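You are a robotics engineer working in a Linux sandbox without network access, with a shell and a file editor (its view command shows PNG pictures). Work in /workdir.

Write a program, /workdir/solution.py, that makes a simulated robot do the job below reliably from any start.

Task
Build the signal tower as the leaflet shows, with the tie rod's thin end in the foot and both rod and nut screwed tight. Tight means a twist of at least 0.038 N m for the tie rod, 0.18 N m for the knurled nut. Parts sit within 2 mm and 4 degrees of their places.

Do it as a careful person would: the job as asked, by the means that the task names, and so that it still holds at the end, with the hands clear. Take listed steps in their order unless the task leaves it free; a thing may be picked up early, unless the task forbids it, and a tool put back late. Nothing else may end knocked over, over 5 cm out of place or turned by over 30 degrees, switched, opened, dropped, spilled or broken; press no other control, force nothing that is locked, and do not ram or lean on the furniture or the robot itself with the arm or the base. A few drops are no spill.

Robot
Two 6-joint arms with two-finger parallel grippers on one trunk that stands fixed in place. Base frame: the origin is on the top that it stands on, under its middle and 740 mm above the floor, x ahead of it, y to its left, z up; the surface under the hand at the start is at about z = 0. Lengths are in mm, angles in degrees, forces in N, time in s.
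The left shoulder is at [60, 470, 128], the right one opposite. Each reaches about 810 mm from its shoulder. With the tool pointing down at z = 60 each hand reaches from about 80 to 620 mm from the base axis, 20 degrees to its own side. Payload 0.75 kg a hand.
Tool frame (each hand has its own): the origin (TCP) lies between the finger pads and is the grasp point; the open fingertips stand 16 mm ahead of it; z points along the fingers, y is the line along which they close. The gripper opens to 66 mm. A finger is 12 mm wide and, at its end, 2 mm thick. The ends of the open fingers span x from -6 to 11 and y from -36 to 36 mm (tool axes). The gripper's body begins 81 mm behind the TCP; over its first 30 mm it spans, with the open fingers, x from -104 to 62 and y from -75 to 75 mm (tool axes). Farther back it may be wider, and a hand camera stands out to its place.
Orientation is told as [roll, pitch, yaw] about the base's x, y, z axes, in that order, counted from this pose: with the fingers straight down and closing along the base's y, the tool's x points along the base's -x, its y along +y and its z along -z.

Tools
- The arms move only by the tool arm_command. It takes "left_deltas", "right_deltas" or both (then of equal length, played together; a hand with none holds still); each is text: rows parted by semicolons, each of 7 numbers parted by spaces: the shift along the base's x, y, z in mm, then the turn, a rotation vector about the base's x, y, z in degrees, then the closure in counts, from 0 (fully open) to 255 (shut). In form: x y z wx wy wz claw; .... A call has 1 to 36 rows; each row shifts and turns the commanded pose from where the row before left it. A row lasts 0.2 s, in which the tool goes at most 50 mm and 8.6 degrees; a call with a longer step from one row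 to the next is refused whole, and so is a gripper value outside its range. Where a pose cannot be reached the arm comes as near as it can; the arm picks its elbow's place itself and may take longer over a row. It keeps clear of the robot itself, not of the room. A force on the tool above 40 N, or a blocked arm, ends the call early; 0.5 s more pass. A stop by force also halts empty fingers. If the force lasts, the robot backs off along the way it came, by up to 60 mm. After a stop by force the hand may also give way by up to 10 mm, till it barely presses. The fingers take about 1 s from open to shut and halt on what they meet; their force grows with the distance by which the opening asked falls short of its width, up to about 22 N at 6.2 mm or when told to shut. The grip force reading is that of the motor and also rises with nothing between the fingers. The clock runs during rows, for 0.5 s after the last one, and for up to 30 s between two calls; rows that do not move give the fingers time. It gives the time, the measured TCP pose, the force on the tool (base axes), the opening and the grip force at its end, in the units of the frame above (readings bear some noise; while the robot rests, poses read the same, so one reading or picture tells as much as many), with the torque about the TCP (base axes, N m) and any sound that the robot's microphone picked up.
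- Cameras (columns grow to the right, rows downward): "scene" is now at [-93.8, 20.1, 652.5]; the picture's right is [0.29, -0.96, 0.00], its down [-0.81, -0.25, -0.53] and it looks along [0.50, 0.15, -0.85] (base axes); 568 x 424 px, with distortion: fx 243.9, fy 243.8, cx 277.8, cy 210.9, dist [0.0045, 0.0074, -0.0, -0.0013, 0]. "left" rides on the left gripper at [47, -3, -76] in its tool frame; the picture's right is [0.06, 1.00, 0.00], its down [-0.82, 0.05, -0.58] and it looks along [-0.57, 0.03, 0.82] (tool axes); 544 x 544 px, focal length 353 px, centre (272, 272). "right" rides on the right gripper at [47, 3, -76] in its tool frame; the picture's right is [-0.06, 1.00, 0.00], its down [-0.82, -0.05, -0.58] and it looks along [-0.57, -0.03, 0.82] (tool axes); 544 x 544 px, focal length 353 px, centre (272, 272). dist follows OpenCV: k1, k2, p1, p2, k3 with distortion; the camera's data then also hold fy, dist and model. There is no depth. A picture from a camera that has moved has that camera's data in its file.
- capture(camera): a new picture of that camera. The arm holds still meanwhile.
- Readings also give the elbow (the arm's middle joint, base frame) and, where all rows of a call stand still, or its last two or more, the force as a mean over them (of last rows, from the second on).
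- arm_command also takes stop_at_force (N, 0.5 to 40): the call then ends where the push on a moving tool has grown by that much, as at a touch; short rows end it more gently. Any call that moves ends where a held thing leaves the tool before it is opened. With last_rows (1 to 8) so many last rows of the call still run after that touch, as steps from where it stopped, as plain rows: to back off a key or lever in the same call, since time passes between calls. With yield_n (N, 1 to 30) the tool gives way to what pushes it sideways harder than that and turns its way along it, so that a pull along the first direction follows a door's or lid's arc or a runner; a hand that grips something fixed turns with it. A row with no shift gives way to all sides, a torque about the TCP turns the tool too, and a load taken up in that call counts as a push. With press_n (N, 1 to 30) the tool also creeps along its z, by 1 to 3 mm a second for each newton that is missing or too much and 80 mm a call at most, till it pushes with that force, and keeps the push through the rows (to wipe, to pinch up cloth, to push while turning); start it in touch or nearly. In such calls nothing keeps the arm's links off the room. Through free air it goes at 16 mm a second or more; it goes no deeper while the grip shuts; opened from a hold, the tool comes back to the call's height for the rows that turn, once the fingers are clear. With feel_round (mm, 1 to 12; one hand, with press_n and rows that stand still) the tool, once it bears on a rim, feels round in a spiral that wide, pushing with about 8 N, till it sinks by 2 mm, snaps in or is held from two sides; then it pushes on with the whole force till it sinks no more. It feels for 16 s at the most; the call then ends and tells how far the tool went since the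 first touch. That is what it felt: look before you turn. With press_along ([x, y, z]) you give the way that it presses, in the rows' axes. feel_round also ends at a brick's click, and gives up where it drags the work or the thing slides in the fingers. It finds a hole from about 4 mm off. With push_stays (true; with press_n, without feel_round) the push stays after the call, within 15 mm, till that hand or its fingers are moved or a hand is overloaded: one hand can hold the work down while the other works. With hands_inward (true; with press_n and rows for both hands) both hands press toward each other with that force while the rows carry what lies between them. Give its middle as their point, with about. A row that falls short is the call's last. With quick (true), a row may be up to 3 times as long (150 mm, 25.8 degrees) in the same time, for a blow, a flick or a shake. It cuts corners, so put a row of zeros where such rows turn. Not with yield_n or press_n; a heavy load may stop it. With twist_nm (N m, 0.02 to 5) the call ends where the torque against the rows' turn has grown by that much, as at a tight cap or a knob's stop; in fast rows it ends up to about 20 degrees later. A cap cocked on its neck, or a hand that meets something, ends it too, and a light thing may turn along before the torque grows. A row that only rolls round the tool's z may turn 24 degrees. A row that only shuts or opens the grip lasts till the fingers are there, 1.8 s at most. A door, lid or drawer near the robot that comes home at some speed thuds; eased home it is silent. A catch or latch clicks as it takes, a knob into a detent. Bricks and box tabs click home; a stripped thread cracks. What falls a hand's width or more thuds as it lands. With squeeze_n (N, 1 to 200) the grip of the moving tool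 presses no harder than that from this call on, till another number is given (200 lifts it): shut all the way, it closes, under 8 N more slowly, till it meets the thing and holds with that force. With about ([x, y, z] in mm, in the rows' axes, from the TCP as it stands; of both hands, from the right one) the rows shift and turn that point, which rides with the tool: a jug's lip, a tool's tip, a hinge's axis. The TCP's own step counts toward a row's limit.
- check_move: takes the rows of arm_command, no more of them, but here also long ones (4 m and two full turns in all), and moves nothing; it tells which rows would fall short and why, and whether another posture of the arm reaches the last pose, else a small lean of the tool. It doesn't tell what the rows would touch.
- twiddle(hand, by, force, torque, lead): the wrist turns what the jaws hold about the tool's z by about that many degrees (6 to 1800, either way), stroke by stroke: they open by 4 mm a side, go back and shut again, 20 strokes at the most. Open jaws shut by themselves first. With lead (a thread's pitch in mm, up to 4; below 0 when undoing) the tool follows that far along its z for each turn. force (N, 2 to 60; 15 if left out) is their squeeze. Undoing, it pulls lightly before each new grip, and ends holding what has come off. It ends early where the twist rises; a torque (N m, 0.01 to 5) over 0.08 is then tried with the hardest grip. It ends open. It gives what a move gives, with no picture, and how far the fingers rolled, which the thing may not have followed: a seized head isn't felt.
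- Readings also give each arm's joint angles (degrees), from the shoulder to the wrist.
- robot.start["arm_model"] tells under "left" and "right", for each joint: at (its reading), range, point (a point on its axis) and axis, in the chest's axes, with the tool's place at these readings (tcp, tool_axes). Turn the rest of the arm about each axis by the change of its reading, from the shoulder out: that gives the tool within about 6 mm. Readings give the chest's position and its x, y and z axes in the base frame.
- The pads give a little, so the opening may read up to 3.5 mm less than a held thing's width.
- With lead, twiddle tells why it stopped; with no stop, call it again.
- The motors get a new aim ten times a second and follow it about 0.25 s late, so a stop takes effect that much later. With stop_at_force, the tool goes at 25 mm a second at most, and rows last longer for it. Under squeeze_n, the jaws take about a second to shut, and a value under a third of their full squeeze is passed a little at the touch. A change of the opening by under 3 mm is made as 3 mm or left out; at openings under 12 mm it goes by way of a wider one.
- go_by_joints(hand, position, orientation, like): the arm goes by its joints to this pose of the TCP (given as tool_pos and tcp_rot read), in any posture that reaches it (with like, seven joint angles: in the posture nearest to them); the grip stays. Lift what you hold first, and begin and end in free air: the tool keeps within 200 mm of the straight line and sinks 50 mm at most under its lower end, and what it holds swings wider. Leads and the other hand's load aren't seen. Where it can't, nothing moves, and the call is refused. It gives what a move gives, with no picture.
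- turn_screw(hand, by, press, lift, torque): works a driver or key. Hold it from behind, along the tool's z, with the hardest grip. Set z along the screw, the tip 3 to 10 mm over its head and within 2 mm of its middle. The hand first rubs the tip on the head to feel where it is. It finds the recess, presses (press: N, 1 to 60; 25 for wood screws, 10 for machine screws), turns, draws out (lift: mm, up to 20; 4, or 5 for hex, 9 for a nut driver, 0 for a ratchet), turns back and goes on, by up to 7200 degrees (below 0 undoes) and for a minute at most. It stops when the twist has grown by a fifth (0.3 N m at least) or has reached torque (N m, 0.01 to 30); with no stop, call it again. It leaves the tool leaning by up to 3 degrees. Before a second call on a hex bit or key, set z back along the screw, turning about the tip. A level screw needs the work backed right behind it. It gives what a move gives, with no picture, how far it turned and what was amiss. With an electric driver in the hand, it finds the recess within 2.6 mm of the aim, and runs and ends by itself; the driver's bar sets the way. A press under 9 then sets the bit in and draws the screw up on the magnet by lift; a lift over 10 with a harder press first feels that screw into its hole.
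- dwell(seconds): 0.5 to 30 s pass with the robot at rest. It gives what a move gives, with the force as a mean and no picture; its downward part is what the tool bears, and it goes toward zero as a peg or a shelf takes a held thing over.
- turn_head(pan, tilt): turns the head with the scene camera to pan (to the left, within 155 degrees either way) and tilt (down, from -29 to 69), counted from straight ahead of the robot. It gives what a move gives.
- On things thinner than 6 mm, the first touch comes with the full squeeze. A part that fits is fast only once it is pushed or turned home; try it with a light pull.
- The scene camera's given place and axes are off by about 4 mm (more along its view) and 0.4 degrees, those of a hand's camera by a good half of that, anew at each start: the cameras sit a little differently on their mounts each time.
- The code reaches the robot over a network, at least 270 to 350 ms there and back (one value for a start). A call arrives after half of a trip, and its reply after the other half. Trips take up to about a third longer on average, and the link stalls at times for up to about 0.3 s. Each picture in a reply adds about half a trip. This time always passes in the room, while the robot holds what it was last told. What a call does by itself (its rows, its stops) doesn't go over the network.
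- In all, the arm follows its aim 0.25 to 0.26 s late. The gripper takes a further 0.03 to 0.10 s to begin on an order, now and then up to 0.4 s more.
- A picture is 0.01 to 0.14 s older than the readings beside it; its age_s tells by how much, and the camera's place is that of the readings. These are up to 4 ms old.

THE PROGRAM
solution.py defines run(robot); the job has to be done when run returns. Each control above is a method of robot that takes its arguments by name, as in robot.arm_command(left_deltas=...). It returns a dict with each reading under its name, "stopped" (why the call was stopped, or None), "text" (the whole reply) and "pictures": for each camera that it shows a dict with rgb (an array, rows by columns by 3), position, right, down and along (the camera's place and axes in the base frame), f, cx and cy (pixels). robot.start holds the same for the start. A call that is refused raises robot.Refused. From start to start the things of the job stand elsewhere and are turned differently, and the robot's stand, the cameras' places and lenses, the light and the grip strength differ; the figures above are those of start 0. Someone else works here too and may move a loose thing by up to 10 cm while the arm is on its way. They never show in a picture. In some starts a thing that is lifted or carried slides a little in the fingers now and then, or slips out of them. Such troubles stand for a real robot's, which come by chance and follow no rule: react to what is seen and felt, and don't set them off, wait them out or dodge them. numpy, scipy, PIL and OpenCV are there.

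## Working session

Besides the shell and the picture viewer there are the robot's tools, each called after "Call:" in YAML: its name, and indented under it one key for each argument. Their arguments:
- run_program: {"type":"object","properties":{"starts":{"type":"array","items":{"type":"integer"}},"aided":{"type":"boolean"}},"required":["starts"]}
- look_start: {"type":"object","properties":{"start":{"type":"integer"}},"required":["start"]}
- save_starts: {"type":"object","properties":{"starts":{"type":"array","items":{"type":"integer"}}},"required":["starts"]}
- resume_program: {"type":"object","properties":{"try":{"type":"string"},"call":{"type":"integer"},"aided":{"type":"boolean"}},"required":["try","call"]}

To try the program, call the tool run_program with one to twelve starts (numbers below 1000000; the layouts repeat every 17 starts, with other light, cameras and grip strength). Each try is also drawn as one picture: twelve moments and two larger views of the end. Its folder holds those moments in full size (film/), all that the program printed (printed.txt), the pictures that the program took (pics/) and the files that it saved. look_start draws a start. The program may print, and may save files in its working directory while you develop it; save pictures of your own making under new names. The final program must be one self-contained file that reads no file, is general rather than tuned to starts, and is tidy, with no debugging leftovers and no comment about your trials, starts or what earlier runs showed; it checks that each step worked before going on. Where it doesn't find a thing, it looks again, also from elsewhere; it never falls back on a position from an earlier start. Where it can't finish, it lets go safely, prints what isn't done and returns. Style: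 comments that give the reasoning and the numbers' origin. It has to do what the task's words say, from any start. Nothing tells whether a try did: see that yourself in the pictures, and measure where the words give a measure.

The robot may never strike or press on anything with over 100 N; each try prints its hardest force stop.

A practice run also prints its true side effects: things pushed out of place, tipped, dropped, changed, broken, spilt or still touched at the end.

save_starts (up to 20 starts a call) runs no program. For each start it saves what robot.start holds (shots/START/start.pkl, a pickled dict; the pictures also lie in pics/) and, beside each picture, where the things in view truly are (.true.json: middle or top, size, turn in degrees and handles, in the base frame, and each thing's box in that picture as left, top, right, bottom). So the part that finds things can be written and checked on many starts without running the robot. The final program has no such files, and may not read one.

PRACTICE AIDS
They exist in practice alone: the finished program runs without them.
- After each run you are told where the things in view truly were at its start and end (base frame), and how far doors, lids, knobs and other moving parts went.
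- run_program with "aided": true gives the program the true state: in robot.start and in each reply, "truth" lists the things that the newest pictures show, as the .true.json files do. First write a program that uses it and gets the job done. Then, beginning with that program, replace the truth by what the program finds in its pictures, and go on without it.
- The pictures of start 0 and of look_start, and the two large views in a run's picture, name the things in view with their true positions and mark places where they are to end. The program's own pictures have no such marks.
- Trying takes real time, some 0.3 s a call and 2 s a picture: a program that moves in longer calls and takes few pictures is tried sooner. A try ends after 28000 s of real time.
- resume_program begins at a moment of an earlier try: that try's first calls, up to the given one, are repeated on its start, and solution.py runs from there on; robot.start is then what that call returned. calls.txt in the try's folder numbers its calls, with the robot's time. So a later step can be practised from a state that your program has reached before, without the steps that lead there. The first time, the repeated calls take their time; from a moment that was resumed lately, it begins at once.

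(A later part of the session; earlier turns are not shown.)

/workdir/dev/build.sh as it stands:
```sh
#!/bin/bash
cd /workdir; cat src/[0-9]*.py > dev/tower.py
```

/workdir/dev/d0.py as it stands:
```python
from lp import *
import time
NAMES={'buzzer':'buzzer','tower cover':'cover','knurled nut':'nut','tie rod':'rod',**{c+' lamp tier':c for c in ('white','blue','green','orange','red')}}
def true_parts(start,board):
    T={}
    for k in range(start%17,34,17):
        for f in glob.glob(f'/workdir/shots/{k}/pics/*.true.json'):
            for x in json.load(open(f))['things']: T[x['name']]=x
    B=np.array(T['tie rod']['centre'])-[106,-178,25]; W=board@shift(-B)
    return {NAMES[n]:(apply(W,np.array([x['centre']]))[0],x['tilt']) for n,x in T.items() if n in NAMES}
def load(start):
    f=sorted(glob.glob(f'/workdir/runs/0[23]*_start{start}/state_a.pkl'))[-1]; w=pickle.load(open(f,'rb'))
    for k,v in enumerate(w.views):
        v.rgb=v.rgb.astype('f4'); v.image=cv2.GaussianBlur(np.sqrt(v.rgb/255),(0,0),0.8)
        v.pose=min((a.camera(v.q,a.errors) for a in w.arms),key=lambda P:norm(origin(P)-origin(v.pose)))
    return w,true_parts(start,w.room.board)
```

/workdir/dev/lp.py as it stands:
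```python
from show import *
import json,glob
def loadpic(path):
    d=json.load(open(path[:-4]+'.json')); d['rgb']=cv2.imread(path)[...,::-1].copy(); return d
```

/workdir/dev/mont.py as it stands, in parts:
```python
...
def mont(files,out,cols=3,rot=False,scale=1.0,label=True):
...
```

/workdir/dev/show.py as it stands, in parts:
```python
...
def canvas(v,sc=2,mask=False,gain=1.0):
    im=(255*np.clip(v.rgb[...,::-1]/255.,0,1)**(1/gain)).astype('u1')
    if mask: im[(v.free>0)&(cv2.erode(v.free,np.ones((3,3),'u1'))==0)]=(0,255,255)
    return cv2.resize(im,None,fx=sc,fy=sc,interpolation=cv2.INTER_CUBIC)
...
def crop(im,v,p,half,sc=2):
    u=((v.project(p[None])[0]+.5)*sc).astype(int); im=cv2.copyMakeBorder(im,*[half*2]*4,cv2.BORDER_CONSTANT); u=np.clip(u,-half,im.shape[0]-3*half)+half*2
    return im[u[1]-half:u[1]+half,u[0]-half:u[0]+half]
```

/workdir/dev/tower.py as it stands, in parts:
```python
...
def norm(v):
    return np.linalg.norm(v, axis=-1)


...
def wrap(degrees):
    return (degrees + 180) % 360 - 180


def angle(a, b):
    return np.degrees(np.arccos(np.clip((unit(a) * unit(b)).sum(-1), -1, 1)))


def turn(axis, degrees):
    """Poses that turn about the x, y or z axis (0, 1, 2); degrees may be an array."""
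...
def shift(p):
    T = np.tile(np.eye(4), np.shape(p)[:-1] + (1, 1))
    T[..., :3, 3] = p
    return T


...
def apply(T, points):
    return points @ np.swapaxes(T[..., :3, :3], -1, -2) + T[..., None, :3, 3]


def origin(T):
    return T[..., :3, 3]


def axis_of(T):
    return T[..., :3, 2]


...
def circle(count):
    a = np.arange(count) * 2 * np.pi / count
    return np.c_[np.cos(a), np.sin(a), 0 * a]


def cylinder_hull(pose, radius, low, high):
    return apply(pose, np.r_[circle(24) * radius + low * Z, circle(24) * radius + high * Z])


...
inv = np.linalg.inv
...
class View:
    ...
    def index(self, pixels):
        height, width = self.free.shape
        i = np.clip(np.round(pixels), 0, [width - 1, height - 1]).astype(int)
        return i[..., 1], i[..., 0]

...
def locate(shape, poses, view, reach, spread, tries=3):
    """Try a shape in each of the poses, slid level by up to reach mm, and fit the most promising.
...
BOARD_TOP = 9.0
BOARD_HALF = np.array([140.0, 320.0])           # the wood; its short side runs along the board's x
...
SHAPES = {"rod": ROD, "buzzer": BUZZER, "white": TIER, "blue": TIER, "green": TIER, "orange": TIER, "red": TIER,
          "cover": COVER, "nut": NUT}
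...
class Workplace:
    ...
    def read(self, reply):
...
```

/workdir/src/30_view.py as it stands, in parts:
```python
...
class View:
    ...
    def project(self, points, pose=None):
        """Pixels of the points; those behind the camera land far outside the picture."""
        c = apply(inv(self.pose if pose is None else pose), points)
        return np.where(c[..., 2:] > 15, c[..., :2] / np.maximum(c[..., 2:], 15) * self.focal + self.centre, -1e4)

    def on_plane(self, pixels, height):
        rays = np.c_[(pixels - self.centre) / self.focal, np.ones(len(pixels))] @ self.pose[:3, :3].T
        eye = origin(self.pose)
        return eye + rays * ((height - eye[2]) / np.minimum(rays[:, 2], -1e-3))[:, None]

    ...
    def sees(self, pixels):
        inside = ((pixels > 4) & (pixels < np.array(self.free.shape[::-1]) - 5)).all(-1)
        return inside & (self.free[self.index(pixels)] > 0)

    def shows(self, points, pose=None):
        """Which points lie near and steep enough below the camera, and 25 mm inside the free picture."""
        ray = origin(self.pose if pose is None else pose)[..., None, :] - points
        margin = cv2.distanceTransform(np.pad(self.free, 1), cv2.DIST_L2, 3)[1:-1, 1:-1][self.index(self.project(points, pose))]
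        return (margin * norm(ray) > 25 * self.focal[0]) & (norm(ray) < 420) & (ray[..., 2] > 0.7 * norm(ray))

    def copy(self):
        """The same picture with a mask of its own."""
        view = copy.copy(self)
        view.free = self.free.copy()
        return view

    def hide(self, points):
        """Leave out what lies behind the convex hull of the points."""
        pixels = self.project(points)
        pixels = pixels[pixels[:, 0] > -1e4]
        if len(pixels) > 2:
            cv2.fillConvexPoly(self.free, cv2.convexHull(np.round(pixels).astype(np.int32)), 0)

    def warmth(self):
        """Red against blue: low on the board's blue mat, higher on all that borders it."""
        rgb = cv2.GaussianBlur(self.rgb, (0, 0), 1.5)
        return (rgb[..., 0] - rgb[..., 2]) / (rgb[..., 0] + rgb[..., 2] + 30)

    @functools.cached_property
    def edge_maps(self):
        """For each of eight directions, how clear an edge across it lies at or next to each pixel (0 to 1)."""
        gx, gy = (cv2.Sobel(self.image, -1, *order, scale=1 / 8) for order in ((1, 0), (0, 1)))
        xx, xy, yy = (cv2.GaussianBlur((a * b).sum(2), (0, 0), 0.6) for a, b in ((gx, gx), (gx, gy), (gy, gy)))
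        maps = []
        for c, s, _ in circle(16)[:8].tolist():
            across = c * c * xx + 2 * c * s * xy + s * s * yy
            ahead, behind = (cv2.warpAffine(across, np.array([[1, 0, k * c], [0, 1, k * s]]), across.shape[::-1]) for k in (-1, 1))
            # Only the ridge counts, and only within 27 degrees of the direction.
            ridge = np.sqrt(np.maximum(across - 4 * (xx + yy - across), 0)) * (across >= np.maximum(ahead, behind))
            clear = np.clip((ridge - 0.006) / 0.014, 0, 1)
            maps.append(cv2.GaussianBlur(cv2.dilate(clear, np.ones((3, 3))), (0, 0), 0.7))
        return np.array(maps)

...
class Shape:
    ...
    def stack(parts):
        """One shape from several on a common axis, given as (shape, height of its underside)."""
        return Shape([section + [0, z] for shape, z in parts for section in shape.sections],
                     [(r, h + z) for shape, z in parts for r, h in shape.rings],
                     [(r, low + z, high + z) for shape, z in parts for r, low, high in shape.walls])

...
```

View /tmp/m.png

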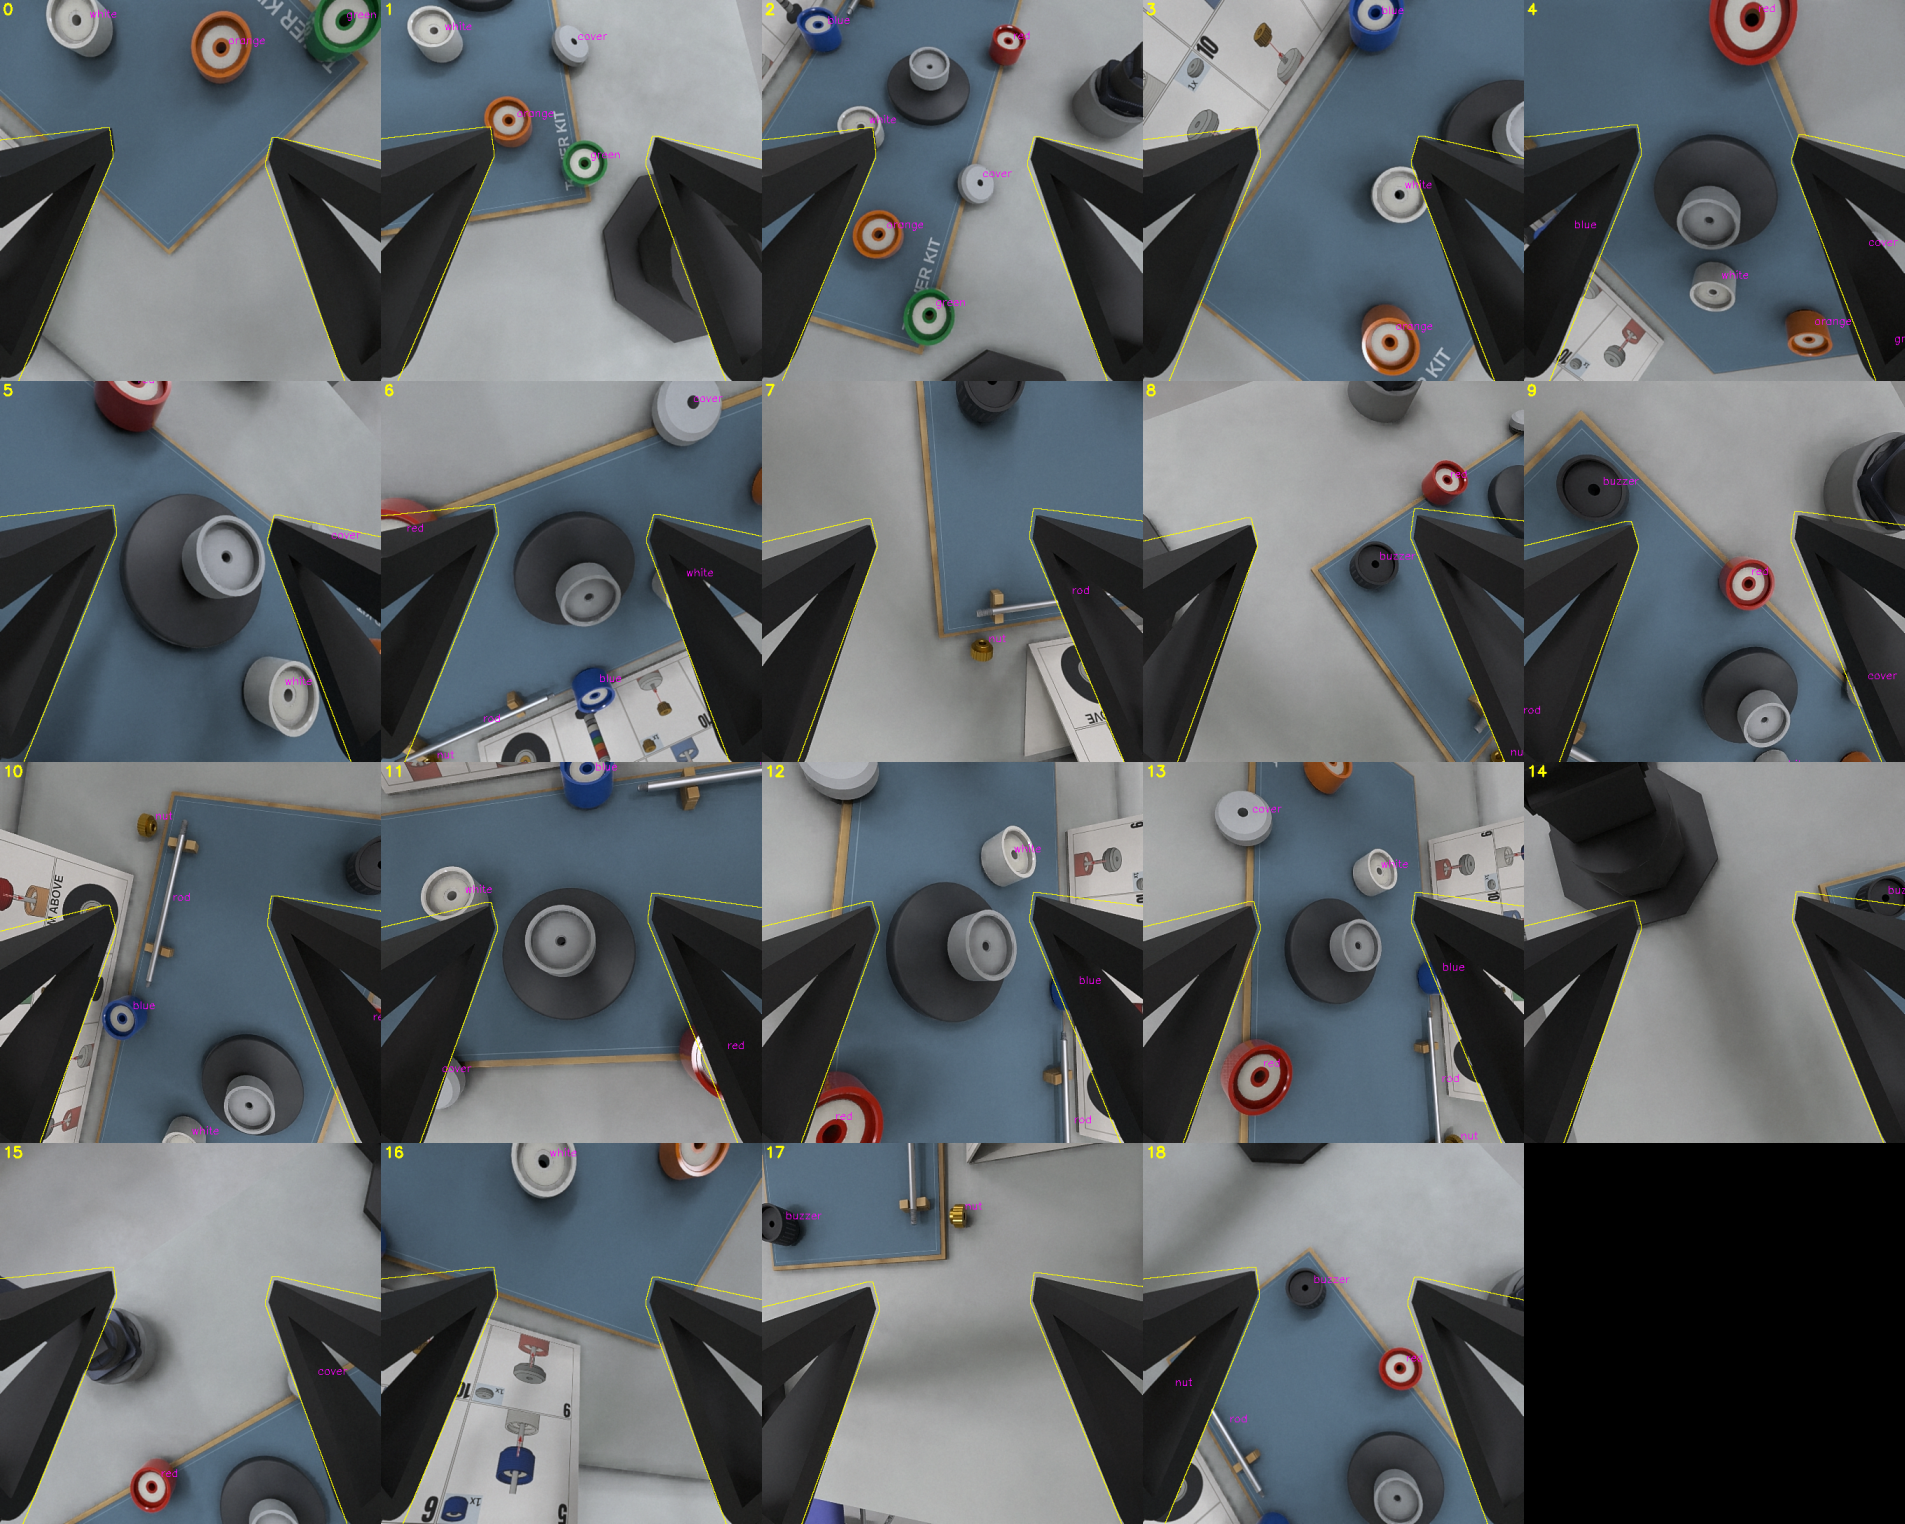

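```bash
cd /workdir/dev; cat > v1.py <<'E'
from d0 import *
for s in range(17):
    T={}
    for k in range(s,34,17):
        for f in glob.glob(f'/workdir/shots/{k}/pics/*.true.json'):
            for x in json.load(open(f))['things']: T[x['name']]=x
    B=np.array(T['tie rod']['centre'])-[106,-178,25]; L=T['signal tower leaflet']
    print(s,B[:2],'leaf',np.array(L['centre'])-B,L['yaw'],[ (NAMES[n][:3],*map(int,(np.array(x['centre'])-B)),int(x['tilt'])) for n,x in T.items() if n in NAMES and n!='tie rod' and (abs(x['centre'][0]-B[0])>115 or abs(x['centre'][1]-B[1])>295 or x['tilt']>3)])
print(L)
E
python v1.py
```

```text
0 [260.  20.] leaf [267.  -3. 133.] -90.0 [('whi', 127, 123, 26, 0), ('red', -136, 176, 26, 0)]
1 [210.  20.] leaf [271.   6. 133.] -90.0 [('buz', -105, -317, 26, 0), ('whi', 128, 128, 26, 0), ('gre', -111, 298, 26, 0), ('red', -138, 192, 26, 0), ('cov', -157, -143, 14, 15)]
2 [210. -30.] leaf [265.   0. 133.] -90.0 [('buz', -122, -274, 26, 0), ('red', -97, 317, 26, 0)]
3 [310. -80.] leaf [267.   1. 133.] -91.0 [('buz', -117, -315, 26, 0), ('gre', -131, 228, 26, 0), ('ora', 32, 341, 21, 14), ('cov', -137, 116, 19, 0)]Traceback (most recent call last):
  File "/workdir/dev/v1.py", line 7, in <module>
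    B=np.array(T['tie rod']['centre'])-[106,-178,25]; L=T['signal tower leaflet']
                                                        ~^^^^^^^^^^^^^^^^^^^^^^^^
KeyError: 'signal tower leaflet'
```

```bash
cd /workdir/dev; sed -i "s/L=T\['signal tower leaflet'\]/L=T.get('signal tower leaflet',dict(centre=[0,0,0],yaw=0))/" v1.py; python v1.py
```

```text
0 [260.  20.] leaf [267.  -3. 133.] -90.0 [('whi', 127, 123, 26, 0), ('red', -136, 176, 26, 0)]
1 [210.  20.] leaf [271.   6. 133.] -90.0 [('buz', -105, -317, 26, 0), ('whi', 128, 128, 26, 0), ('gre', -111, 298, 26, 0), ('red', -138, 192, 26, 0), ('cov', -157, -143, 14, 15)]
2 [210. -30.] leaf [265.   0. 133.] -90.0 [('buz', -122, -274, 26, 0), ('red', -97, 317, 26, 0)]
3 [310. -80.] leaf [267.   1. 133.] -91.0 [('buz', -117, -315, 26, 0), ('gre', -131, 228, 26, 0), ('ora', 32, 341, 21, 14), ('cov', -137, 116, 19, 0)]
4 [210. -30.] leaf [-210.   30.    0.] 0 [('gre', -153, 283, 22, 19), ('red', -155, 163, 22, 18)]
5 [310.  70.] leaf [265.   0. 133.] -90.0 [('blu', 126, -30, 26, 0), ('gre', -134, 277, 26, 0), ('red', -134, -108, 26, 0), ('cov', -146, 120, 17, 25), ('nut', 158, -272, 13, 90)]
6 [310.  20.] leaf [265.   2. 133.] -89.0 [('buz', -159, -276, 21, 15), ('gre', -161, 224, 21, 14), ('ora', 101, 342, 18, 4), ('cov', -124, -167, 19, 0), ('nut', -8, -330, 10, 13)]
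7 [260.  20.] leaf [269. -20. 133.] -90.0 [('buz', -129, -308, 26, 0), ('gre', -127, 300, 26, 0), ('ora', 48, 357, 17, 0)]
8 [310. -30.] leaf [265.   0. 133.] -90.0 [('buz', -65, -309, 26, 0), ('gre', -131, 165, 26, 0), ('red', -113, 334, 22, 18), ('cov', -238, -179, 10, 0), ('nut', 3, -298, 17, 0)]
9 [210.  20.] leaf [265.  18. 133.] -91.0 [('ora', 91, 317, 26, 0), ('red', -117, 123, 26, 0)]
10 [210.  20.] leaf [263. -51. 133.] -90.0 [('buz', -155, -240, 22, 18), ('gre', -157, 116, 21, 16), ('ora', 79, 313, 26, 0), ('red', -195, 207, 17, 0), ('cov', -135, -123, 19, 0), ('nut', 24, -351, 8, 180)]
11 [310. -30.] leaf [257.   0. 133.] -90.0 [('buz', -121, -250, 26, 0), ('ora', -22, 337, 21, 16), ('cov', -149, 124, 16, 21), ('nut', -42, -308, 17, 0)]
12 [210.  20.] leaf [273. -12. 133.] -90.0 [('whi', 125, 84, 26, 0), ('gre', -118, 220, 26, 0), ('red', -130, 142, 26, 0)]
13 [310.  70.] leaf [262.   7. 133.] -91.0 [('cov', -132, -153, 19, 0), ('nut', -14, -296, 17, 0)]
14 [310. -30.] leaf [258.  12. 133.] -92.0 [('buz', -71, -331, 23, 22), ('red', -121, 132, 26, 0), ('cov', -147, -132, 16, 23)]
15 [310. -30.] leaf [265.   0. 133.] -90.0 [('buz', -94, -301, 26, 0), ('gre', -218, 180, 17, 0), ('cov', -243, -137, 10, 0)]
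16 [310.  70.] leaf [261.  -1. 133.] -90.0 [('buz', -154, -286, 22, 19), ('whi', 117, 46, 26, 0), ('gre', -97, 334, 22, 18), ('red', -154, 153, 22, 19), ('cov', -128, -138, 19, 0), ('nut', -5, -332, 11, 33)]
{'name': 'signal tower leaflet', 'centre': [571.0, 69.0, 133.0], 'size': [420.0, 193.0, 265.0], 'yaw': -90.0, 'tilt': 0, 'foot_top_z': [0.0, 265.0], 'box': [11, 244, 544, 544]}
```

```bash
cd /workdir; cat > src/37_find.py <<'E'


# ---------------------------------------------------------------------------------- finding the parts

Part = collections.namedtuple("Part", "shape pose")

# How a part can rest, as (lean, number of headings): level, on the board's edge, on its side, upside down.
RESTS = [(0, 1), (17, 6), (33, 10), (90, 24), (163, 6), (180, 1)]
# Hue, its tolerance and the least saturation; wood has the nut's hue and the mat the blue tier's, but paler.
COLOURS = {"red": (357, 13, 0.45), "orange": (23, 10, 0.58), "nut": (45, 12, 0.5), "green": (138, 25, 0.35), "blue": (222, 14, 0.5)}
# The work top as a map of 2 mm cells, at about the parts' mid height.
GRID = np.stack(np.meshgrid(np.arange(-60, 560, 2.0), np.arange(-520, 520, 2.0), [22.0]), -1)[:, :, 0]


def floor(board, points):
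    """The height of what lies under the points: the board or the table."""
    return np.where((np.abs(apply(inv(board), points)[..., :2]) < BOARD_HALF).all(-1), BOARD_TOP, 0.0)


def colour_mask(view, name):
    """The free pixels that have the named part's colour."""
    hue, saturation, value = cv2.split(cv2.cvtColor(view.image ** 2, cv2.COLOR_RGB2HSV))
    if name in COLOURS:
        middle, tolerance, least = COLOURS[name]
        mask = (np.abs(wrap(hue - middle)) < tolerance) & (saturation > least)
    else:
        mask = (saturation < 0.2) & ((value < 0.62 * view.brightness) == (name == "buzzer"))
    return mask.astype(np.float32) * view.free


def colour_share(view, name, pose):
    """How much of the named part's picture at this pose has its colour."""
    shape, inside = SHAPES[name], np.zeros_like(view.free)
    pixels = view.project(cylinder_hull(pose, shape.radius - 1.5, 6, shape.height - 1))
    cv2.fillConvexPoly(inside, cv2.convexHull(np.round(pixels).astype(np.int32)), 1)
    return (colour_mask(view, name) * inside).sum() / ((view.free * inside).sum() + 20)


def likely_spots(view, name):
    """Where the named part may lie, the likeliest first: its colour is there, and edges run all ways."""
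    pixels, sigma = view.project(GRID).astype(np.float32), SHAPES[name].radius / 4
    image, colour = (cv2.remap(source, pixels, None, cv2.INTER_LINEAR) for source in (view.image, colour_mask(view, name)))
    gx, gy = (cv2.Sobel(image, -1, *order, scale=1 / 8) for order in ((1, 0), (0, 1)))
    xx, xy, yy = ((a * b).sum(2) for a, b in ((gx, gx), (gx, gy), (gy, gy)))
    weight = view.sees(pixels) / (xx + yy + 0.015 ** 2)             # faint edges count nearly as much as strong ones
    xx, xy, yy, colour = (cv2.GaussianBlur(m, (0, 0), sigma) for m in (xx * weight, xy * weight, yy * weight, colour))
    likelihood = (xx + yy - np.hypot(xx - yy, 2 * xy)) * np.minimum(colour, 0.7) * view.shows(GRID)
    while True:
        row, column = np.unravel_index(likelihood.argmax(), likelihood.shape)
        if likelihood[row, column] < 0.02:
            return
        yield GRID[row, column], likelihood[row, column]
        cv2.circle(likelihood, (int(column), int(row)), int(4 * sigma), 0, -1)


def rest_poses(shape, view, point, board):
    """The ways a part may rest whose middle is seen in the direction of the point."""
    poses, pixel = [], view.project(point[None])
    ground = floor(board, point[None])[0]
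    for lean, count in RESTS:
        c, s = np.abs([np.cos(np.radians(lean)), np.sin(np.radians(lean))])
        middle = view.on_plane(pixel, ground * (1 - s * c) + shape.radius * s * 0.9 + shape.height / 2 * c)[0]
        poses += list(shift(middle) @ turn(2, np.arange(count) * 360 / count) @ turn(1, lean) @ shift(-Z * shape.height / 2))
    return poses
E
python - <<'E'
import re
p='/workdir/src/30_view.py'; s=open(p).read()
s=s.replace('''    @functools.cached_property
    def edge_maps''','''    @functools.cached_property
    def brightness(self):
        """That of the mat or the table, which fill most of the picture and are about equally bright in blue."""
        return np.percentile(self.rgb[::4, ::4, 2], 75) / 255

    @functools.cached_property
    def edge_maps''')
open(p,'w').write(s)
E
sh dev/build.sh; cd dev; cat > d2.py <<'E'
from d0 import *
import itertools
def masked(w,v):
    u=v.copy()
    for name,(pose,r,lo,hi) in w.room.things.items():
        if name=='post': 
            for a in range(0,300,50): u.hide(cylinder_hull(pose,r+2,a,a+50))
        else: u.hide(cylinder_hull(pose,r+2,lo,hi))
    for a in w.arms: u.hide(cylinder_hull(shift(origin(a.nominal_base)*[1,1,0]),112,0,130))
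    u.hide(apply(w.room.board,np.array([(x,y,z) for x,z in ((178,0),(280,265),(365,0)) for y in (-215,215)],float)))
    return u
if __name__=='__main__':
  rows=[]
  for s in range(17):
    w,T=load(s)
    for k,v in enumerate(w.views):
        u=masked(w,v)
        for n,(m,tilt) in T.items():
            if n=='rod': continue
            t0=time.time(); sp=list(itertools.islice(likely_spots(u,n),6)); t0=time.time()-t0
            pm=u.on_plane(u.project(m[None]),22)[0]
            for j,(p,L) in enumerate(sp):
                other=min((norm(u.on_plane(u.project(mm[None]),22)[0]-p),nn) for nn,(mm,_) in T.items() if nn!=n)
                rows.append((s,k,n,j,L,norm(p-pm),u.shows(m[None])[0],other,apply(inv(w.room.board),p[None])[0]))
            if u.shows(m[None])[0] and not any(norm(p-pm)<25 for p,L in sp): print('missed',s,k,n)
  pickle.dump(rows,open('/tmp/rows.pkl','wb')); print(t0)
E
time python d2.py; python - <<'E'
import pickle,numpy as np
np.set_printoptions(precision=2,suppress=True,linewidth=200)
R=pickle.load(open('/tmp/rows.pkl','rb'))
for n in 'buzzer white cover blue green orange red nut'.split():
    t=[r for r in R if r[2]==n and r[5]<25 and r[6]]; f=[r for r in R if r[2]==n and r[5]>45 and r[7][0]>40]
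    print(n,len(t),'L',np.percentile([r[4] for r in t],[0,5,25,50,100]),'off',np.percentile([r[5] for r in t],[50,90,100]),'false',len(f),np.percentile([r[4] for r in f]+[0],[50,75,90,97,100]))
E
```

```text
missed 1 9 cover
missed 1 14 buzzer
missed 3 4 cover
missed 6 9 cover
missed 10 9 cover
missed 12 1 green
missed 14 8 cover
missed 16 4 white
missed 16 15 cover
0.130997896194458
buzzer 50 L [0.24 0.34 0.41 0.43 0.53] off [ 8.59 18.03 24.5 ] false 222 [0.04 0.07 0.1  0.14 0.27]
white 48 L [0.44 0.48 0.51 0.52 0.55] off [ 6.69 14.38 17.87] false 1018 [0.1  0.2  0.29 0.32 0.44]
cover 45 L [0.13 0.23 0.3  0.32 0.45] off [18.47 24.21 24.84] false 1023 [0.1  0.2  0.29 0.32 0.44]
blue 63 L [0.14 0.32 0.35 0.36 0.42] off [ 3.8  13.07 16.28] false 9 [0.03 0.03 0.05 0.06 0.06]
green 42 L [0.13 0.26 0.31 0.34 0.44] off [ 8.45 16.26 19.96] false 4 [0.02 0.03 0.03 0.04 0.04]
orange 42 L [0.22 0.27 0.32 0.35 0.45] off [ 5.78 11.53 17.4 ] false 4 [0.03 0.04 0.05 0.05 0.05]
red 53 L [0.14 0.21 0.33 0.37 0.48] off [10.29 19.43 23.31] false 6 [0.03 0.04 0.05 0.06 0.06]
nut 82 L [0.02 0.03 0.07 0.56 0.65] off [ 6.05 20.95 24.14] false 55 [0.03 0.05 0.07 0.1  0.14]
real	8m27.616s
user	6m7.346s
sys	0m10.349s
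```

```bash
cd /workdir; python - <<'E'
p='/workdir/src/37_find.py'; s=open(p).read()
a=s.index('def likely_spots'); b=s.index('def rest_poses')
s=s[:a]+'''def likely_spots(view, names):
    """For each name, a few (likelihood, point) where that part may lie: its colour is there, and edges run all ways."""
    pixels = view.project(GRID).astype(np.float32)
    free = view.sees(pixels)
    if not free.any():
        return {name: [] for name in names}
    x, y, width, height = cv2.boundingRect(free.astype(np.uint8))
    grid, pixels, free = (m[y:y + height, x:x + width] for m in (GRID, pixels, free))
    gx, gy = (cv2.Sobel(cv2.remap(view.image, pixels, None, cv2.INTER_LINEAR), -1, *order, scale=1 / 8) for order in ((1, 0), (0, 1)))
    tensor = np.stack([(a * b).sum(2) for a, b in ((gx, gx), (gx, gy), (gy, gy))], -1)
    tensor *= (free / (tensor[..., 0] + tensor[..., 2] + 0.015 ** 2))[..., None]    # faint edges count nearly as much as strong ones
    shown, spots = view.shows(grid), {}
    for name in names:
        sigma = SHAPES[name].radius / SIG
        xx, xy, yy = cv2.split(cv2.GaussianBlur(tensor, (0, 0), sigma))
        colour = cv2.GaussianBlur(cv2.remap(colour_mask(view, name), pixels, None, cv2.INTER_LINEAR), (0, 0), sigma)
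        likelihood = (xx + yy - np.hypot(xx - yy, 2 * xy)) * np.minimum(colour, 0.7) * shown
        spots[name] = []
        while len(spots[name]) < 3 and likelihood.max() > 0.1:
            row, column = np.unravel_index(likelihood.argmax(), likelihood.shape)
            spots[name].append((likelihood[row, column], grid[row, column]))
            cv2.circle(likelihood, (int(column), int(row)), int(SHAPES[name].radius * 0.8), 0, -1)
    return spots

SIG = 3.5

'''+s[b:]
open(p,'w').write(s)
E
sh dev/build.sh; cd dev; cat > d3.py <<'E'
from d2 import *
import tower
rows=[]
for s in range(int(sys.argv[1]),17,2):
    w,T=load(s); names=[n for n in T if n!='rod']
    for k,v in enumerate(w.views):
        u=masked(w,v); t0=time.time(); S=likely_spots(u,names); t0=time.time()-t0
        for n in names:
            m=T[n][0]; pm=u.on_plane(u.project(m[None]),22)[0]; sp=S[n]
            for j,(L,p) in enumerate(sp):
                other=min((norm(u.on_plane(u.project(mm[None]),22)[0]-p),nn) for nn,(mm,_) in T.items() if nn!=n)
                rows.append((s,k,n,j,L,norm(p-pm),u.shows(m[None])[0],other,apply(inv(w.room.board),p[None])[0]))
            if u.shows(m[None])[0] and not any(norm(p-pm)<25 for L,p in sp): print('missed',s,k,n,end='; ')
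pickle.dump(rows,open(f'/tmp/rows{sys.argv[1]}.pkl','wb')); print(t0)
E
export OMP_NUM_THREADS=1 OPENBLAS_NUM_THREADS=1; time (python d3.py 0 & python d3.py 1; wait); python - <<'E'
import pickle,numpy as np
np.set_printoptions(precision=2,suppress=True,linewidth=200)
R=pickle.load(open('/tmp/rows0.pkl','rb'))+pickle.load(open('/tmp/rows1.pkl','rb'))
for n in 'buzzer white cover blue green orange red nut'.split():
    t=[r for r in R if r[2]==n and r[5]<25 and r[6]]; f=[r for r in R if r[2]==n and r[5]>45 and r[7][0]>40]
    print(n,len(t),'L',np.percentile([r[4] for r in t],[0,5,25,50,100]),'off',np.percentile([r[5] for r in t],[50,90,100]),'false',len(f),np.percentile([r[4] for r in f]+[0],[50,75,90,97,100]))
f=sorted([r for r in R if r[2]=='cover' and r[5]>45 and r[7][0]>40],key=lambda r:-r[4])
print([(r[0],r[1],round(r[4],2),*map(int,r[8][:2])) for r in f[:60]])
E
```

```text
0.15617632865905762
missed 10 8 cover; missed 12 4 cover; missed 14 8 cover; 0.19782519340515137
buzzer 54 L [0.2  0.3  0.43 0.44 0.52] off [10.63 16.59 24.08] false 11 [0.12 0.14 0.15 0.21 0.24]
white 53 L [0.34 0.36 0.5  0.52 0.55] off [ 6.47 18.06 24.97] false 254 [0.25 0.29 0.31 0.36 0.42]
cover 58 L [0.22 0.26 0.3  0.34 0.46] off [17.65 22.95 24.45] false 252 [0.25 0.29 0.31 0.35 0.42]
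blue 63 L [0.13 0.32 0.35 0.36 0.42] off [ 3.69 10.   13.57] false 0 [0. 0. 0. 0. 0.]
green 45 L [0.12 0.21 0.29 0.33 0.4 ] off [ 9.8  15.68 24.95] false 0 [0. 0. 0. 0. 0.]
orange 42 L [0.22 0.26 0.32 0.34 0.41] off [ 5.52 10.78 14.22] false 0 [0. 0. 0. 0. 0.]
red 58 L [0.12 0.18 0.31 0.35 0.45] off [10.76 20.08 23.14] false 0 [0. 0. 0. 0. 0.]
nut 67 L [0.11 0.11 0.37 0.56 0.62] off [ 3.54 16.3  18.8 ] false 1 [0.05 0.08 0.1  0.11 0.11]
[(10, 14, np.float32(0.42), 177, -271), (10, 1, np.float32(0.41), -149, 75), (12, 1, np.float32(0.4), -143, 180), (6, 0, np.float32(0.37), 59, 330), (10, 17, np.float32(0.37), 157, -259), (3, 9, np.float32(0.37), -163, -290), (11, 14, np.float32(0.36), -64, 331), (3, 8, np.float32(0.36), -153, -298), (3, 14, np.float32(0.35), 73, 350), (10, 13, np.float32(0.35), -187, 143), (10, 1, np.float32(0.35), -157, 243), (7, 16, np.float32(0.35), 82, 328), (10, 7, np.float32(0.34), 161, -257), (3, 1, np.float32(0.34), -147, 183), (10, 14, np.float32(0.33), 145, -325), (3, 14, np.float32(0.33), 131, 328), (10, 0, np.float32(0.32), -153, 227), (5, 17, np.float32(0.32), 145, -320), (4, 1, np.float32(0.32), -142, 216), (13, 1, np.float32(0.32), -133, 315), (7, 17, np.float32(0.32), 182, -246), (0, 1, np.float32(0.31), -138, 221), (4, 7, np.float32(0.31), 133, -316), (15, 14, np.float32(0.31), 132, 326), (12, 17, np.float32(0.31), -139, 184), (3, 3, np.float32(0.31), 69, 322), (8, 0, np.float32(0.31), -65, 337), (15, 1, np.float32(0.31), -136, 318), (7, 3, np.float32(0.31), 84, 324), (15, 1, np.float32(0.31), -186, 214), (16, 1, np.float32(0.31), -52, 338), (2, 17, np.float32(0.31), -151, 96), (2, 2, np.float32(0.31), -157, 108), (6, 1, np.float32(0.3), -145, 271), (1, 7, np.float32(0.3), 135, -315), (6, 3, np.float32(0.3), 61, 322), (10, 7, np.float32(0.3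), 133, -315), (0, 3, np.float32(0.3), 129, 164), (9, 7, np.float32(0.3), 131, -313), (0, 0, np.float32(0.3), 128, 312), (2, 0, np.float32(0.3), 133, 312), (0, 15, np.float32(0.3), -143, 311), (11, 14, np.float32(0.3), -136, 311), (1, 4, np.float32(0.3), -156, 46), (3, 17, np.float32(0.3), 136, -319), (6, 2, np.float32(0.29), -149, 263), (8, 16, np.float32(0.29), 132, 320), (1, 1, np.float32(0.29), -142, 148), (1, 15, np.float32(0.29), 145, 322), (9, 13, np.float32(0.29), -148, 35), (16, 5, np.float32(0.29), -148, -28), (14, 17, np.float32(0.29), 162, 233), (9, 2, np.float32(0.29), -144, 63), (11, 8, np.float32(0.29), -136, -321), (11, 16, np.float32(0.29), 132, 317), (8, 17, np.float32(0.29), 129, -307), (12, 16, np.float32(0.29), 138, -318), (16, 3, np.float32(0.29), 132, 308), (7, 7, np.float32(0.29), 130, -314), (1, 0, np.float32(0.29), 127, 318)]
real	0m30.820s
user	0m54.574s
sys	0m2.293s
```

```bash
cd /workdir; python - <<'E'
p='/workdir/src/37_find.py'; s=open(p).read()
s=s.replace('''    tensor *= (free / (tensor[..., 0] + tensor[..., 2] + 0.015 ** 2))[..., None]    # faint edges count nearly as much as strong ones
''','''    strength = tensor[..., 0] + tensor[..., 2]
    tensor *= (free * strength / (strength ** 2 + 0.02 ** 4))[..., None]    # all edges over the grain count alike
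''').replace('SHAPES[name].radius / SIG','SHAPES[name].radius / 3.5').replace('SIG = 3.5\n\n','')
open(p,'w').write(s)
E
sh dev/build.sh; cd dev; cat > d4.py <<'E'
from d2 import *
rows=[]
for s in range(int(sys.argv[1]),17,2):
    w,T=load(s); names=['buzzer','white','cover','nut']
    for k,v in enumerate(w.views):
        u=masked(w,v); S=likely_spots(u,names)
        for n in names:
            sh=SHAPES[n]
            for j,(L,p) in enumerate(S[n]):
                near=min((norm(u.on_plane(u.project(mm[None]),22)[0]-p),nn) for nn,(mm,_) in T.items())
                P,sc,cov=locate(sh,rest_poses(sh,u,p,w.room.board),u,sh.radius*1.1,[3,3,3,6])
                d=min((norm(sh.middle(P)-mm),nn) for nn,(mm,_) in T.items())
                rows.append(dict(s=s,k=k,n=n,L=L,sc=sc,col=colour_share(u,n,P),d=d,tilt=angle(axis_of(P),Z),tt=T[d[1]][1],z=sh.middle(P)[2],shows=u.shows(sh.middle(P)[None])[0],P=P))
pickle.dump(rows,open(f'/tmp/rows{sys.argv[1]}.pkl','wb'))
E
export OMP_NUM_THREADS=1 OPENBLAS_NUM_THREADS=1; time (python d4.py 0 & python d4.py 1; wait); cat > d5.py <<'E'
import pickle,numpy as np
np.set_printoptions(precision=2,suppress=True,linewidth=200)
R=pickle.load(open('/tmp/rows0.pkl','rb'))+pickle.load(open('/tmp/rows1.pkl','rb'))
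for n in 'buzzer white cover nut'.split():
    A=[r for r in R if r['n']==n]
    for tag,B in (('true',[r for r in A if r['d'][0]<15 and r['d'][1]==n]),('other',[r for r in A if r['d'][0]<22 and r['d'][1]!=n]),('false',[r for r in A if r['d'][0]>=22])):
        if B: print(n,tag,len(B),*[x for k in ('L','sc','col') for x in (k,np.percentile([r[k] for r in B],[0,10,50,90,100]))])
    print('   worst',[(r['s'],r['k'],r['d'][1],int(r['d'][0]),round(r['sc'],2),round(float(r['col']),2),int(r['tilt'])) for r in sorted([r for r in A if r['d'][0]>=15 or r['d'][1]!=n],key=lambda r:-r['sc'])[:14]])
    print('   best per layout',np.array([max([r['sc'] for r in A if r['s']==s and r['d'][0]<15 and r['d'][1]==n]+[0]) for s in range(17)]))
E
python d5.py | sed 's/np.float64//g'
```

```text
buzzer true 110 L [0.1  0.12 0.34 0.43 0.5 ] sc [0.3  0.53 0.79 0.89 0.95] col [0.54 0.82 0.95 0.98 0.99]
buzzer other 39 L [0.1  0.1  0.14 0.21 0.25] sc [0.3  0.41 0.53 0.89 0.93] col [0.   0.   0.04 0.2  0.27]
buzzer false 14 L [0.1  0.11 0.13 0.19 0.22] sc [0.34 0.37 0.43 0.53 0.58] col [0.02 0.1  0.16 0.4  0.79]
   worst [(16, 10, 'white', 2, (0.93), 0.02, 0), (9, 3, 'white', 2, (0.92), 0.18, 0), (6, 9, 'white', 1, (0.91), 0.17, 0), (1, 1, 'green', 0, (0.9), 0.02, 0), (11, 0, 'orange', 1, (0.89), 0.0, 16), (5, 10, 'blue', 0, (0.88), 0.0, 0), (1, 2, 'red', 0, (0.86), 0.0, 0), (10, 1, 'red', 1, (0.82), 0.0, 1), (8, 1, 'red', 3, (0.79), 0.01, 6), (15, 1, 'green', 0, (0.76), 0.01, 0), (3, 1, 'orange', 1, (0.76), 0.0, 16), (16, 1, 'green', 1, (0.68), 0.01, 17), (13, 10, 'buzzer', 15, (0.61), 0.53, 162), (1, 3, 'white', 7, (0.61), 0.03, 15)]
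   best per layout [0.92 0.91 0.95 0.89 0.89 0.9  0.8  0.93 0.91 0.88 0.85 0.75 0.92 0.85 0.79 0.94 0.87]
white true 89 L [0.1  0.22 0.47 0.51 0.54] sc [0.28 0.68 0.8  0.85 0.89] col [0.72 0.86 0.97 0.98 0.99]
white other 419 L [0.1  0.17 0.31 0.41 0.56] sc [0.27 0.42 0.76 0.96 1.  ] col [0.   0.19 0.33 0.82 0.97]
white false 226 L [0.1  0.13 0.24 0.3  0.43] sc [0.2  0.28 0.38 0.55 0.91] col [0.   0.05 0.59 0.91 1.  ]
   worst [(2, 11, 'blue', 0, (1.0), 0.36, 0), (15, 4, 'blue', 1, (0.99), 0.34, 0), (0, 3, 'orange', 1, (0.99), 0.25, 0), (15, 3, 'blue', 0, (0.99), 0.32, 0), (14, 7, 'blue', 0, (0.99), 0.3, 0), (16, 3, 'orange', 2, (0.99), 0.34, 0), (15, 5, 'blue', 1, (0.99), 0.31, 0), (2, 3, 'orange', 0, (0.98), 0.3, 0), (0, 7, 'blue', 0, (0.98), 0.32, 0), (6, 3, 'blue', 0, (0.98), 0.3, 0), (2, 2, 'red', 1, (0.98), 0.27, 0), (12, 11, 'blue', 0, (0.98), 0.28, 0), (5, 13, 'red', 1, (0.98), 0.29, 0), (15, 0, 'orange', 0, (0.98), 0.31, 0)]
   best per layout [0.78 0.8  0.84 0.89 0.87 0.83 0.82 0.81 0.86 0.85 0.82 0.84 0.77 0.82 0.8  0.83 0.88]
cover true 102 L [0.1  0.2  0.3  0.41 0.46] sc [0.3  0.46 0.86 0.94 1.  ] col [0.64 0.81 0.92 0.96 0.97]
cover other 406 L [0.1  0.17 0.32 0.49 0.56] sc [0.24 0.42 0.56 0.68 0.93] col [0.   0.1  0.4  0.95 0.98]
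cover false 223 L [0.1  0.13 0.23 0.29 0.43] sc [0.11 0.29 0.42 0.62 0.86] col [0.   0.04 0.3  0.78 0.99]
   worst [(13, 2, 'green', 5, (0.93), 0.4, 17), (1, 15, 'orange', 134, (0.86), 0.16, 93), (6, 18, 'orange', 3, (0.86), 0.33, 13), (2, 3, 'green', 6, (0.84), 0.41, 19), (4, 18, 'white', 6, (0.8), 0.96, 20), (11, 17, 'rod', 47, (0.79), 0.0, 93), (12, 2, 'green', 8, (0.78), 0.45, 21), (4, 0, 'orange', 6, (0.78), 0.34, 19), (1, 15, 'white', 15, (0.77), 0.87, 87), (11, 10, 'blue', 6, (0.76), 0.39, 22), (8, 2, 'green', 3, (0.76), 0.42, 16), (5, 2, 'orange', 3, (0.76), 0.34, 17), (2, 1, 'red', 16, (0.76), 0.34, 17), (2, 8, 'buzzer', 4, (0.76), 0.0, 18)]
   best per layout [0.94 0.88 0.9  0.98 1.   0.96 0.89 0.93 0.85 0.92 0.89 0.95 0.93 0.91 0.96 0.87 0.96]
nut true 78 L [0.1  0.14 0.54 0.57 0.64] sc [0.5  0.7  0.86 0.94 1.  ] col [0.12 0.81 0.92 0.95 0.97]
nut false 3 L [0.11 0.11 0.11 0.11 0.12] sc [0.42 0.46 0.63 0.7  0.71] col [0.   0.02 0.1  0.17 0.18]
   worst [(1, 16, 'rod', 64, (0.71), 0.0, 83), (1, 0, 'green', 28, (0.63), 0.18, 87), (1, 15, 'white', 32, (0.42), 0.1, 87)]
   best per layout [0.93 0.92 0.93 0.98 0.95 0.88 0.98 0.89 0.91 0.91 0.92 0.82 0.95 0.83 0.91 1.   0.94]
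real	3m57.643s
user	6m40.630s
sys	0m2.218s
```

```bash
cd /workdir/dev; cat > d6.py <<'E'
import pickle,numpy as np
np.set_printoptions(precision=2,suppress=True,linewidth=200)
R=pickle.load(open('/tmp/rows0.pkl','rb'))+pickle.load(open('/tmp/rows1.pkl','rb'))
for n in 'buzzer white cover nut'.split():
    A=[r for r in R if r['n']==n and r['col']>.6]
    print(n,'wrong',[(r['s'],r['k'],r['d'][1],int(r['d'][0]),float(round(r['sc'],2)),round(float(r['col']),2),int(r['tilt']),int(r['shows'])) for r in sorted([r for r in A if r['d'][0]>=15 or r['d'][1]!=n],key=lambda r:-r['sc'])[:12]])
    print('   bad tilt',[(r['s'],r['k'],int(r['d'][0]),float(round(r['sc'],2)),int(r['tilt']),int(r['tt']),int(r['shows'])) for r in A if r['d'][0]<15 and r['d'][1]==n and r['sc']>.7 and abs(r['tilt']-r['tt'])>8])
E
python d6.py
```

```text
buzzer wrong [(16, 7, 'buzzer', 23, 0.42, 0.79, 89, 0)]
   bad tilt [(0, 8, 3, 0.73, 16, 0, 1), (2, 8, 2, 0.75, 15, 0, 1), (4, 16, 6, 0.72, 27, 0, 1), (8, 7, 6, 0.78, 163, 0, 1), (8, 8, 4, 0.75, 179, 0, 1), (8, 15, 3, 0.73, 179, 0, 1), (12, 8, 2, 0.81, 10, 0, 1), (5, 8, 1, 0.72, 10, 0, 1), (9, 8, 2, 0.76, 15, 0, 1), (15, 15, 3, 0.73, 179, 0, 1)]
white wrong [(7, 1, 'red', 2, 0.77, 0.61, 1, 1), (11, 0, 'red', 1, 0.76, 0.61, 0, 1), (12, 1, 'green', 1, 0.74, 0.74, 1, 1), (4, 9, 'cover', 2, 0.74, 0.96, 178, 1), (15, 17, 'green', 0, 0.73, 0.61, 0, 1), (4, 10, 'cover', 8, 0.72, 0.82, 178, 1), (6, 9, 'cover', 7, 0.71, 0.82, 177, 1), (2, 11, 'cover', 6, 0.68, 0.86, 175, 0), (12, 6, 'white', 43, 0.67, 0.99, 89, 0), (4, 16, 'cover', 3, 0.67, 0.86, 178, 1), (11, 2, 'cover', 6, 0.66, 0.96, 163, 1), (0, 18, 'cover', 1, 0.66, 0.96, 179, 1)]
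   bad tilt [(2, 0, 5, 0.84, 179, 0, 1), (2, 3, 4, 0.83, 179, 0, 1), (4, 3, 2, 0.85, 178, 0, 0), (14, 3, 6, 0.77, 162, 0, 1), (16, 4, 5, 0.73, 179, 0, 1), (16, 17, 5, 0.85, 178, 0, 0), (5, 3, 3, 0.8, 13, 0, 0), (5, 16, 3, 0.78, 13, 0, 0), (9, 4, 6, 0.79, 179, 0, 0), (11, 0, 3, 0.84, 14, 0, 1), (15, 3, 5, 0.81, 179, 0, 1)]
cover wrong [(4, 18, 'white', 6, 0.8, 0.96, 20, 0), (1, 15, 'white', 15, 0.77, 0.87, 87, 0), (15, 3, 'white', 5, 0.73, 0.97, 28, 1), (13, 6, 'white', 8, 0.71, 0.91, 22, 0), (4, 6, 'white', 6, 0.68, 0.91, 19, 1), (16, 10, 'white', 15, 0.68, 0.94, 87, 0), (11, 0, 'white', 4, 0.68, 0.91, 15, 1), (16, 7, 'nut', 98, 0.68, 0.61, 86, 1), (7, 3, 'white', 3, 0.67, 0.97, 17, 1), (11, 1, 'white', 9, 0.66, 0.91, 92, 1), (8, 3, 'white', 8, 0.65, 0.97, 164, 1), (10, 3, 'white', 8, 0.65, 0.95, 90, 1)]
   bad tilt []
nut wrong []
   bad tilt [(0, 7, 2, 0.93, 14, 0, 1), (4, 7, 1, 0.87, 12, 0, 1), (6, 7, 3, 0.88, 2, 13, 1), (8, 7, 3, 0.87, 13, 0, 1), (8, 8, 1, 0.87, 14, 0, 1), (1, 7, 4, 0.71, 34, 0, 1), (1, 8, 1, 0.85, 13, 0, 1), (1, 16, 2, 0.71, 16, 0, 0), (3, 7, 2, 0.89, 17, 0, 1), (3, 9, 1, 0.82, 9, 0, 0), (9, 7, 2, 0.83, 10, 0, 1), (11, 7, 2, 0.82, 13, 0, 1), (11, 7, 2, 0.81, 13, 0, 1), (11, 8, 1, 0.81, 15, 0, 1), (13, 7, 1, 0.82, 13, 0, 1), (15, 7, 1, 0.89, 14, 0, 1)]
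```

```bash
cd /workdir/dev; cat > d7.py <<'E'
from d2 import *
ims=[]
for s in (10,5,16,6,0,8):
    w,T=load(s); m=T['nut'][0]
    vs=sorted([v for v in w.views if v.shows(m[None])[0]],key=lambda v:norm(origin(v.pose)-m))[:4]
    for v in vs+[vs[0]]*(4-len(vs)):
        u=masked(w,v); out=[]
        ps=np.array(rest_poses(NUT,u,m,w.room.board)); le=angle(axis_of(ps),Z)
        for lo,hi in ((0,1),(10,40),(80,100),(170,181)):
            P,sc,cov=locate(NUT,ps[(le>=lo)&(le<=hi)],u,12,[3,3,3,6]); out.append(f'{sc:.2f}')
        im=crop(canvas(v,6),v,m,150,6).copy(); cv2.putText(im,f'{s} '+' '.join(out),(2,16),0,0.55,(0,255,255),2); ims.append(im)
mont(ims,'/tmp/m.png',4)
E
python d7.py
```

```text
(no output)
```

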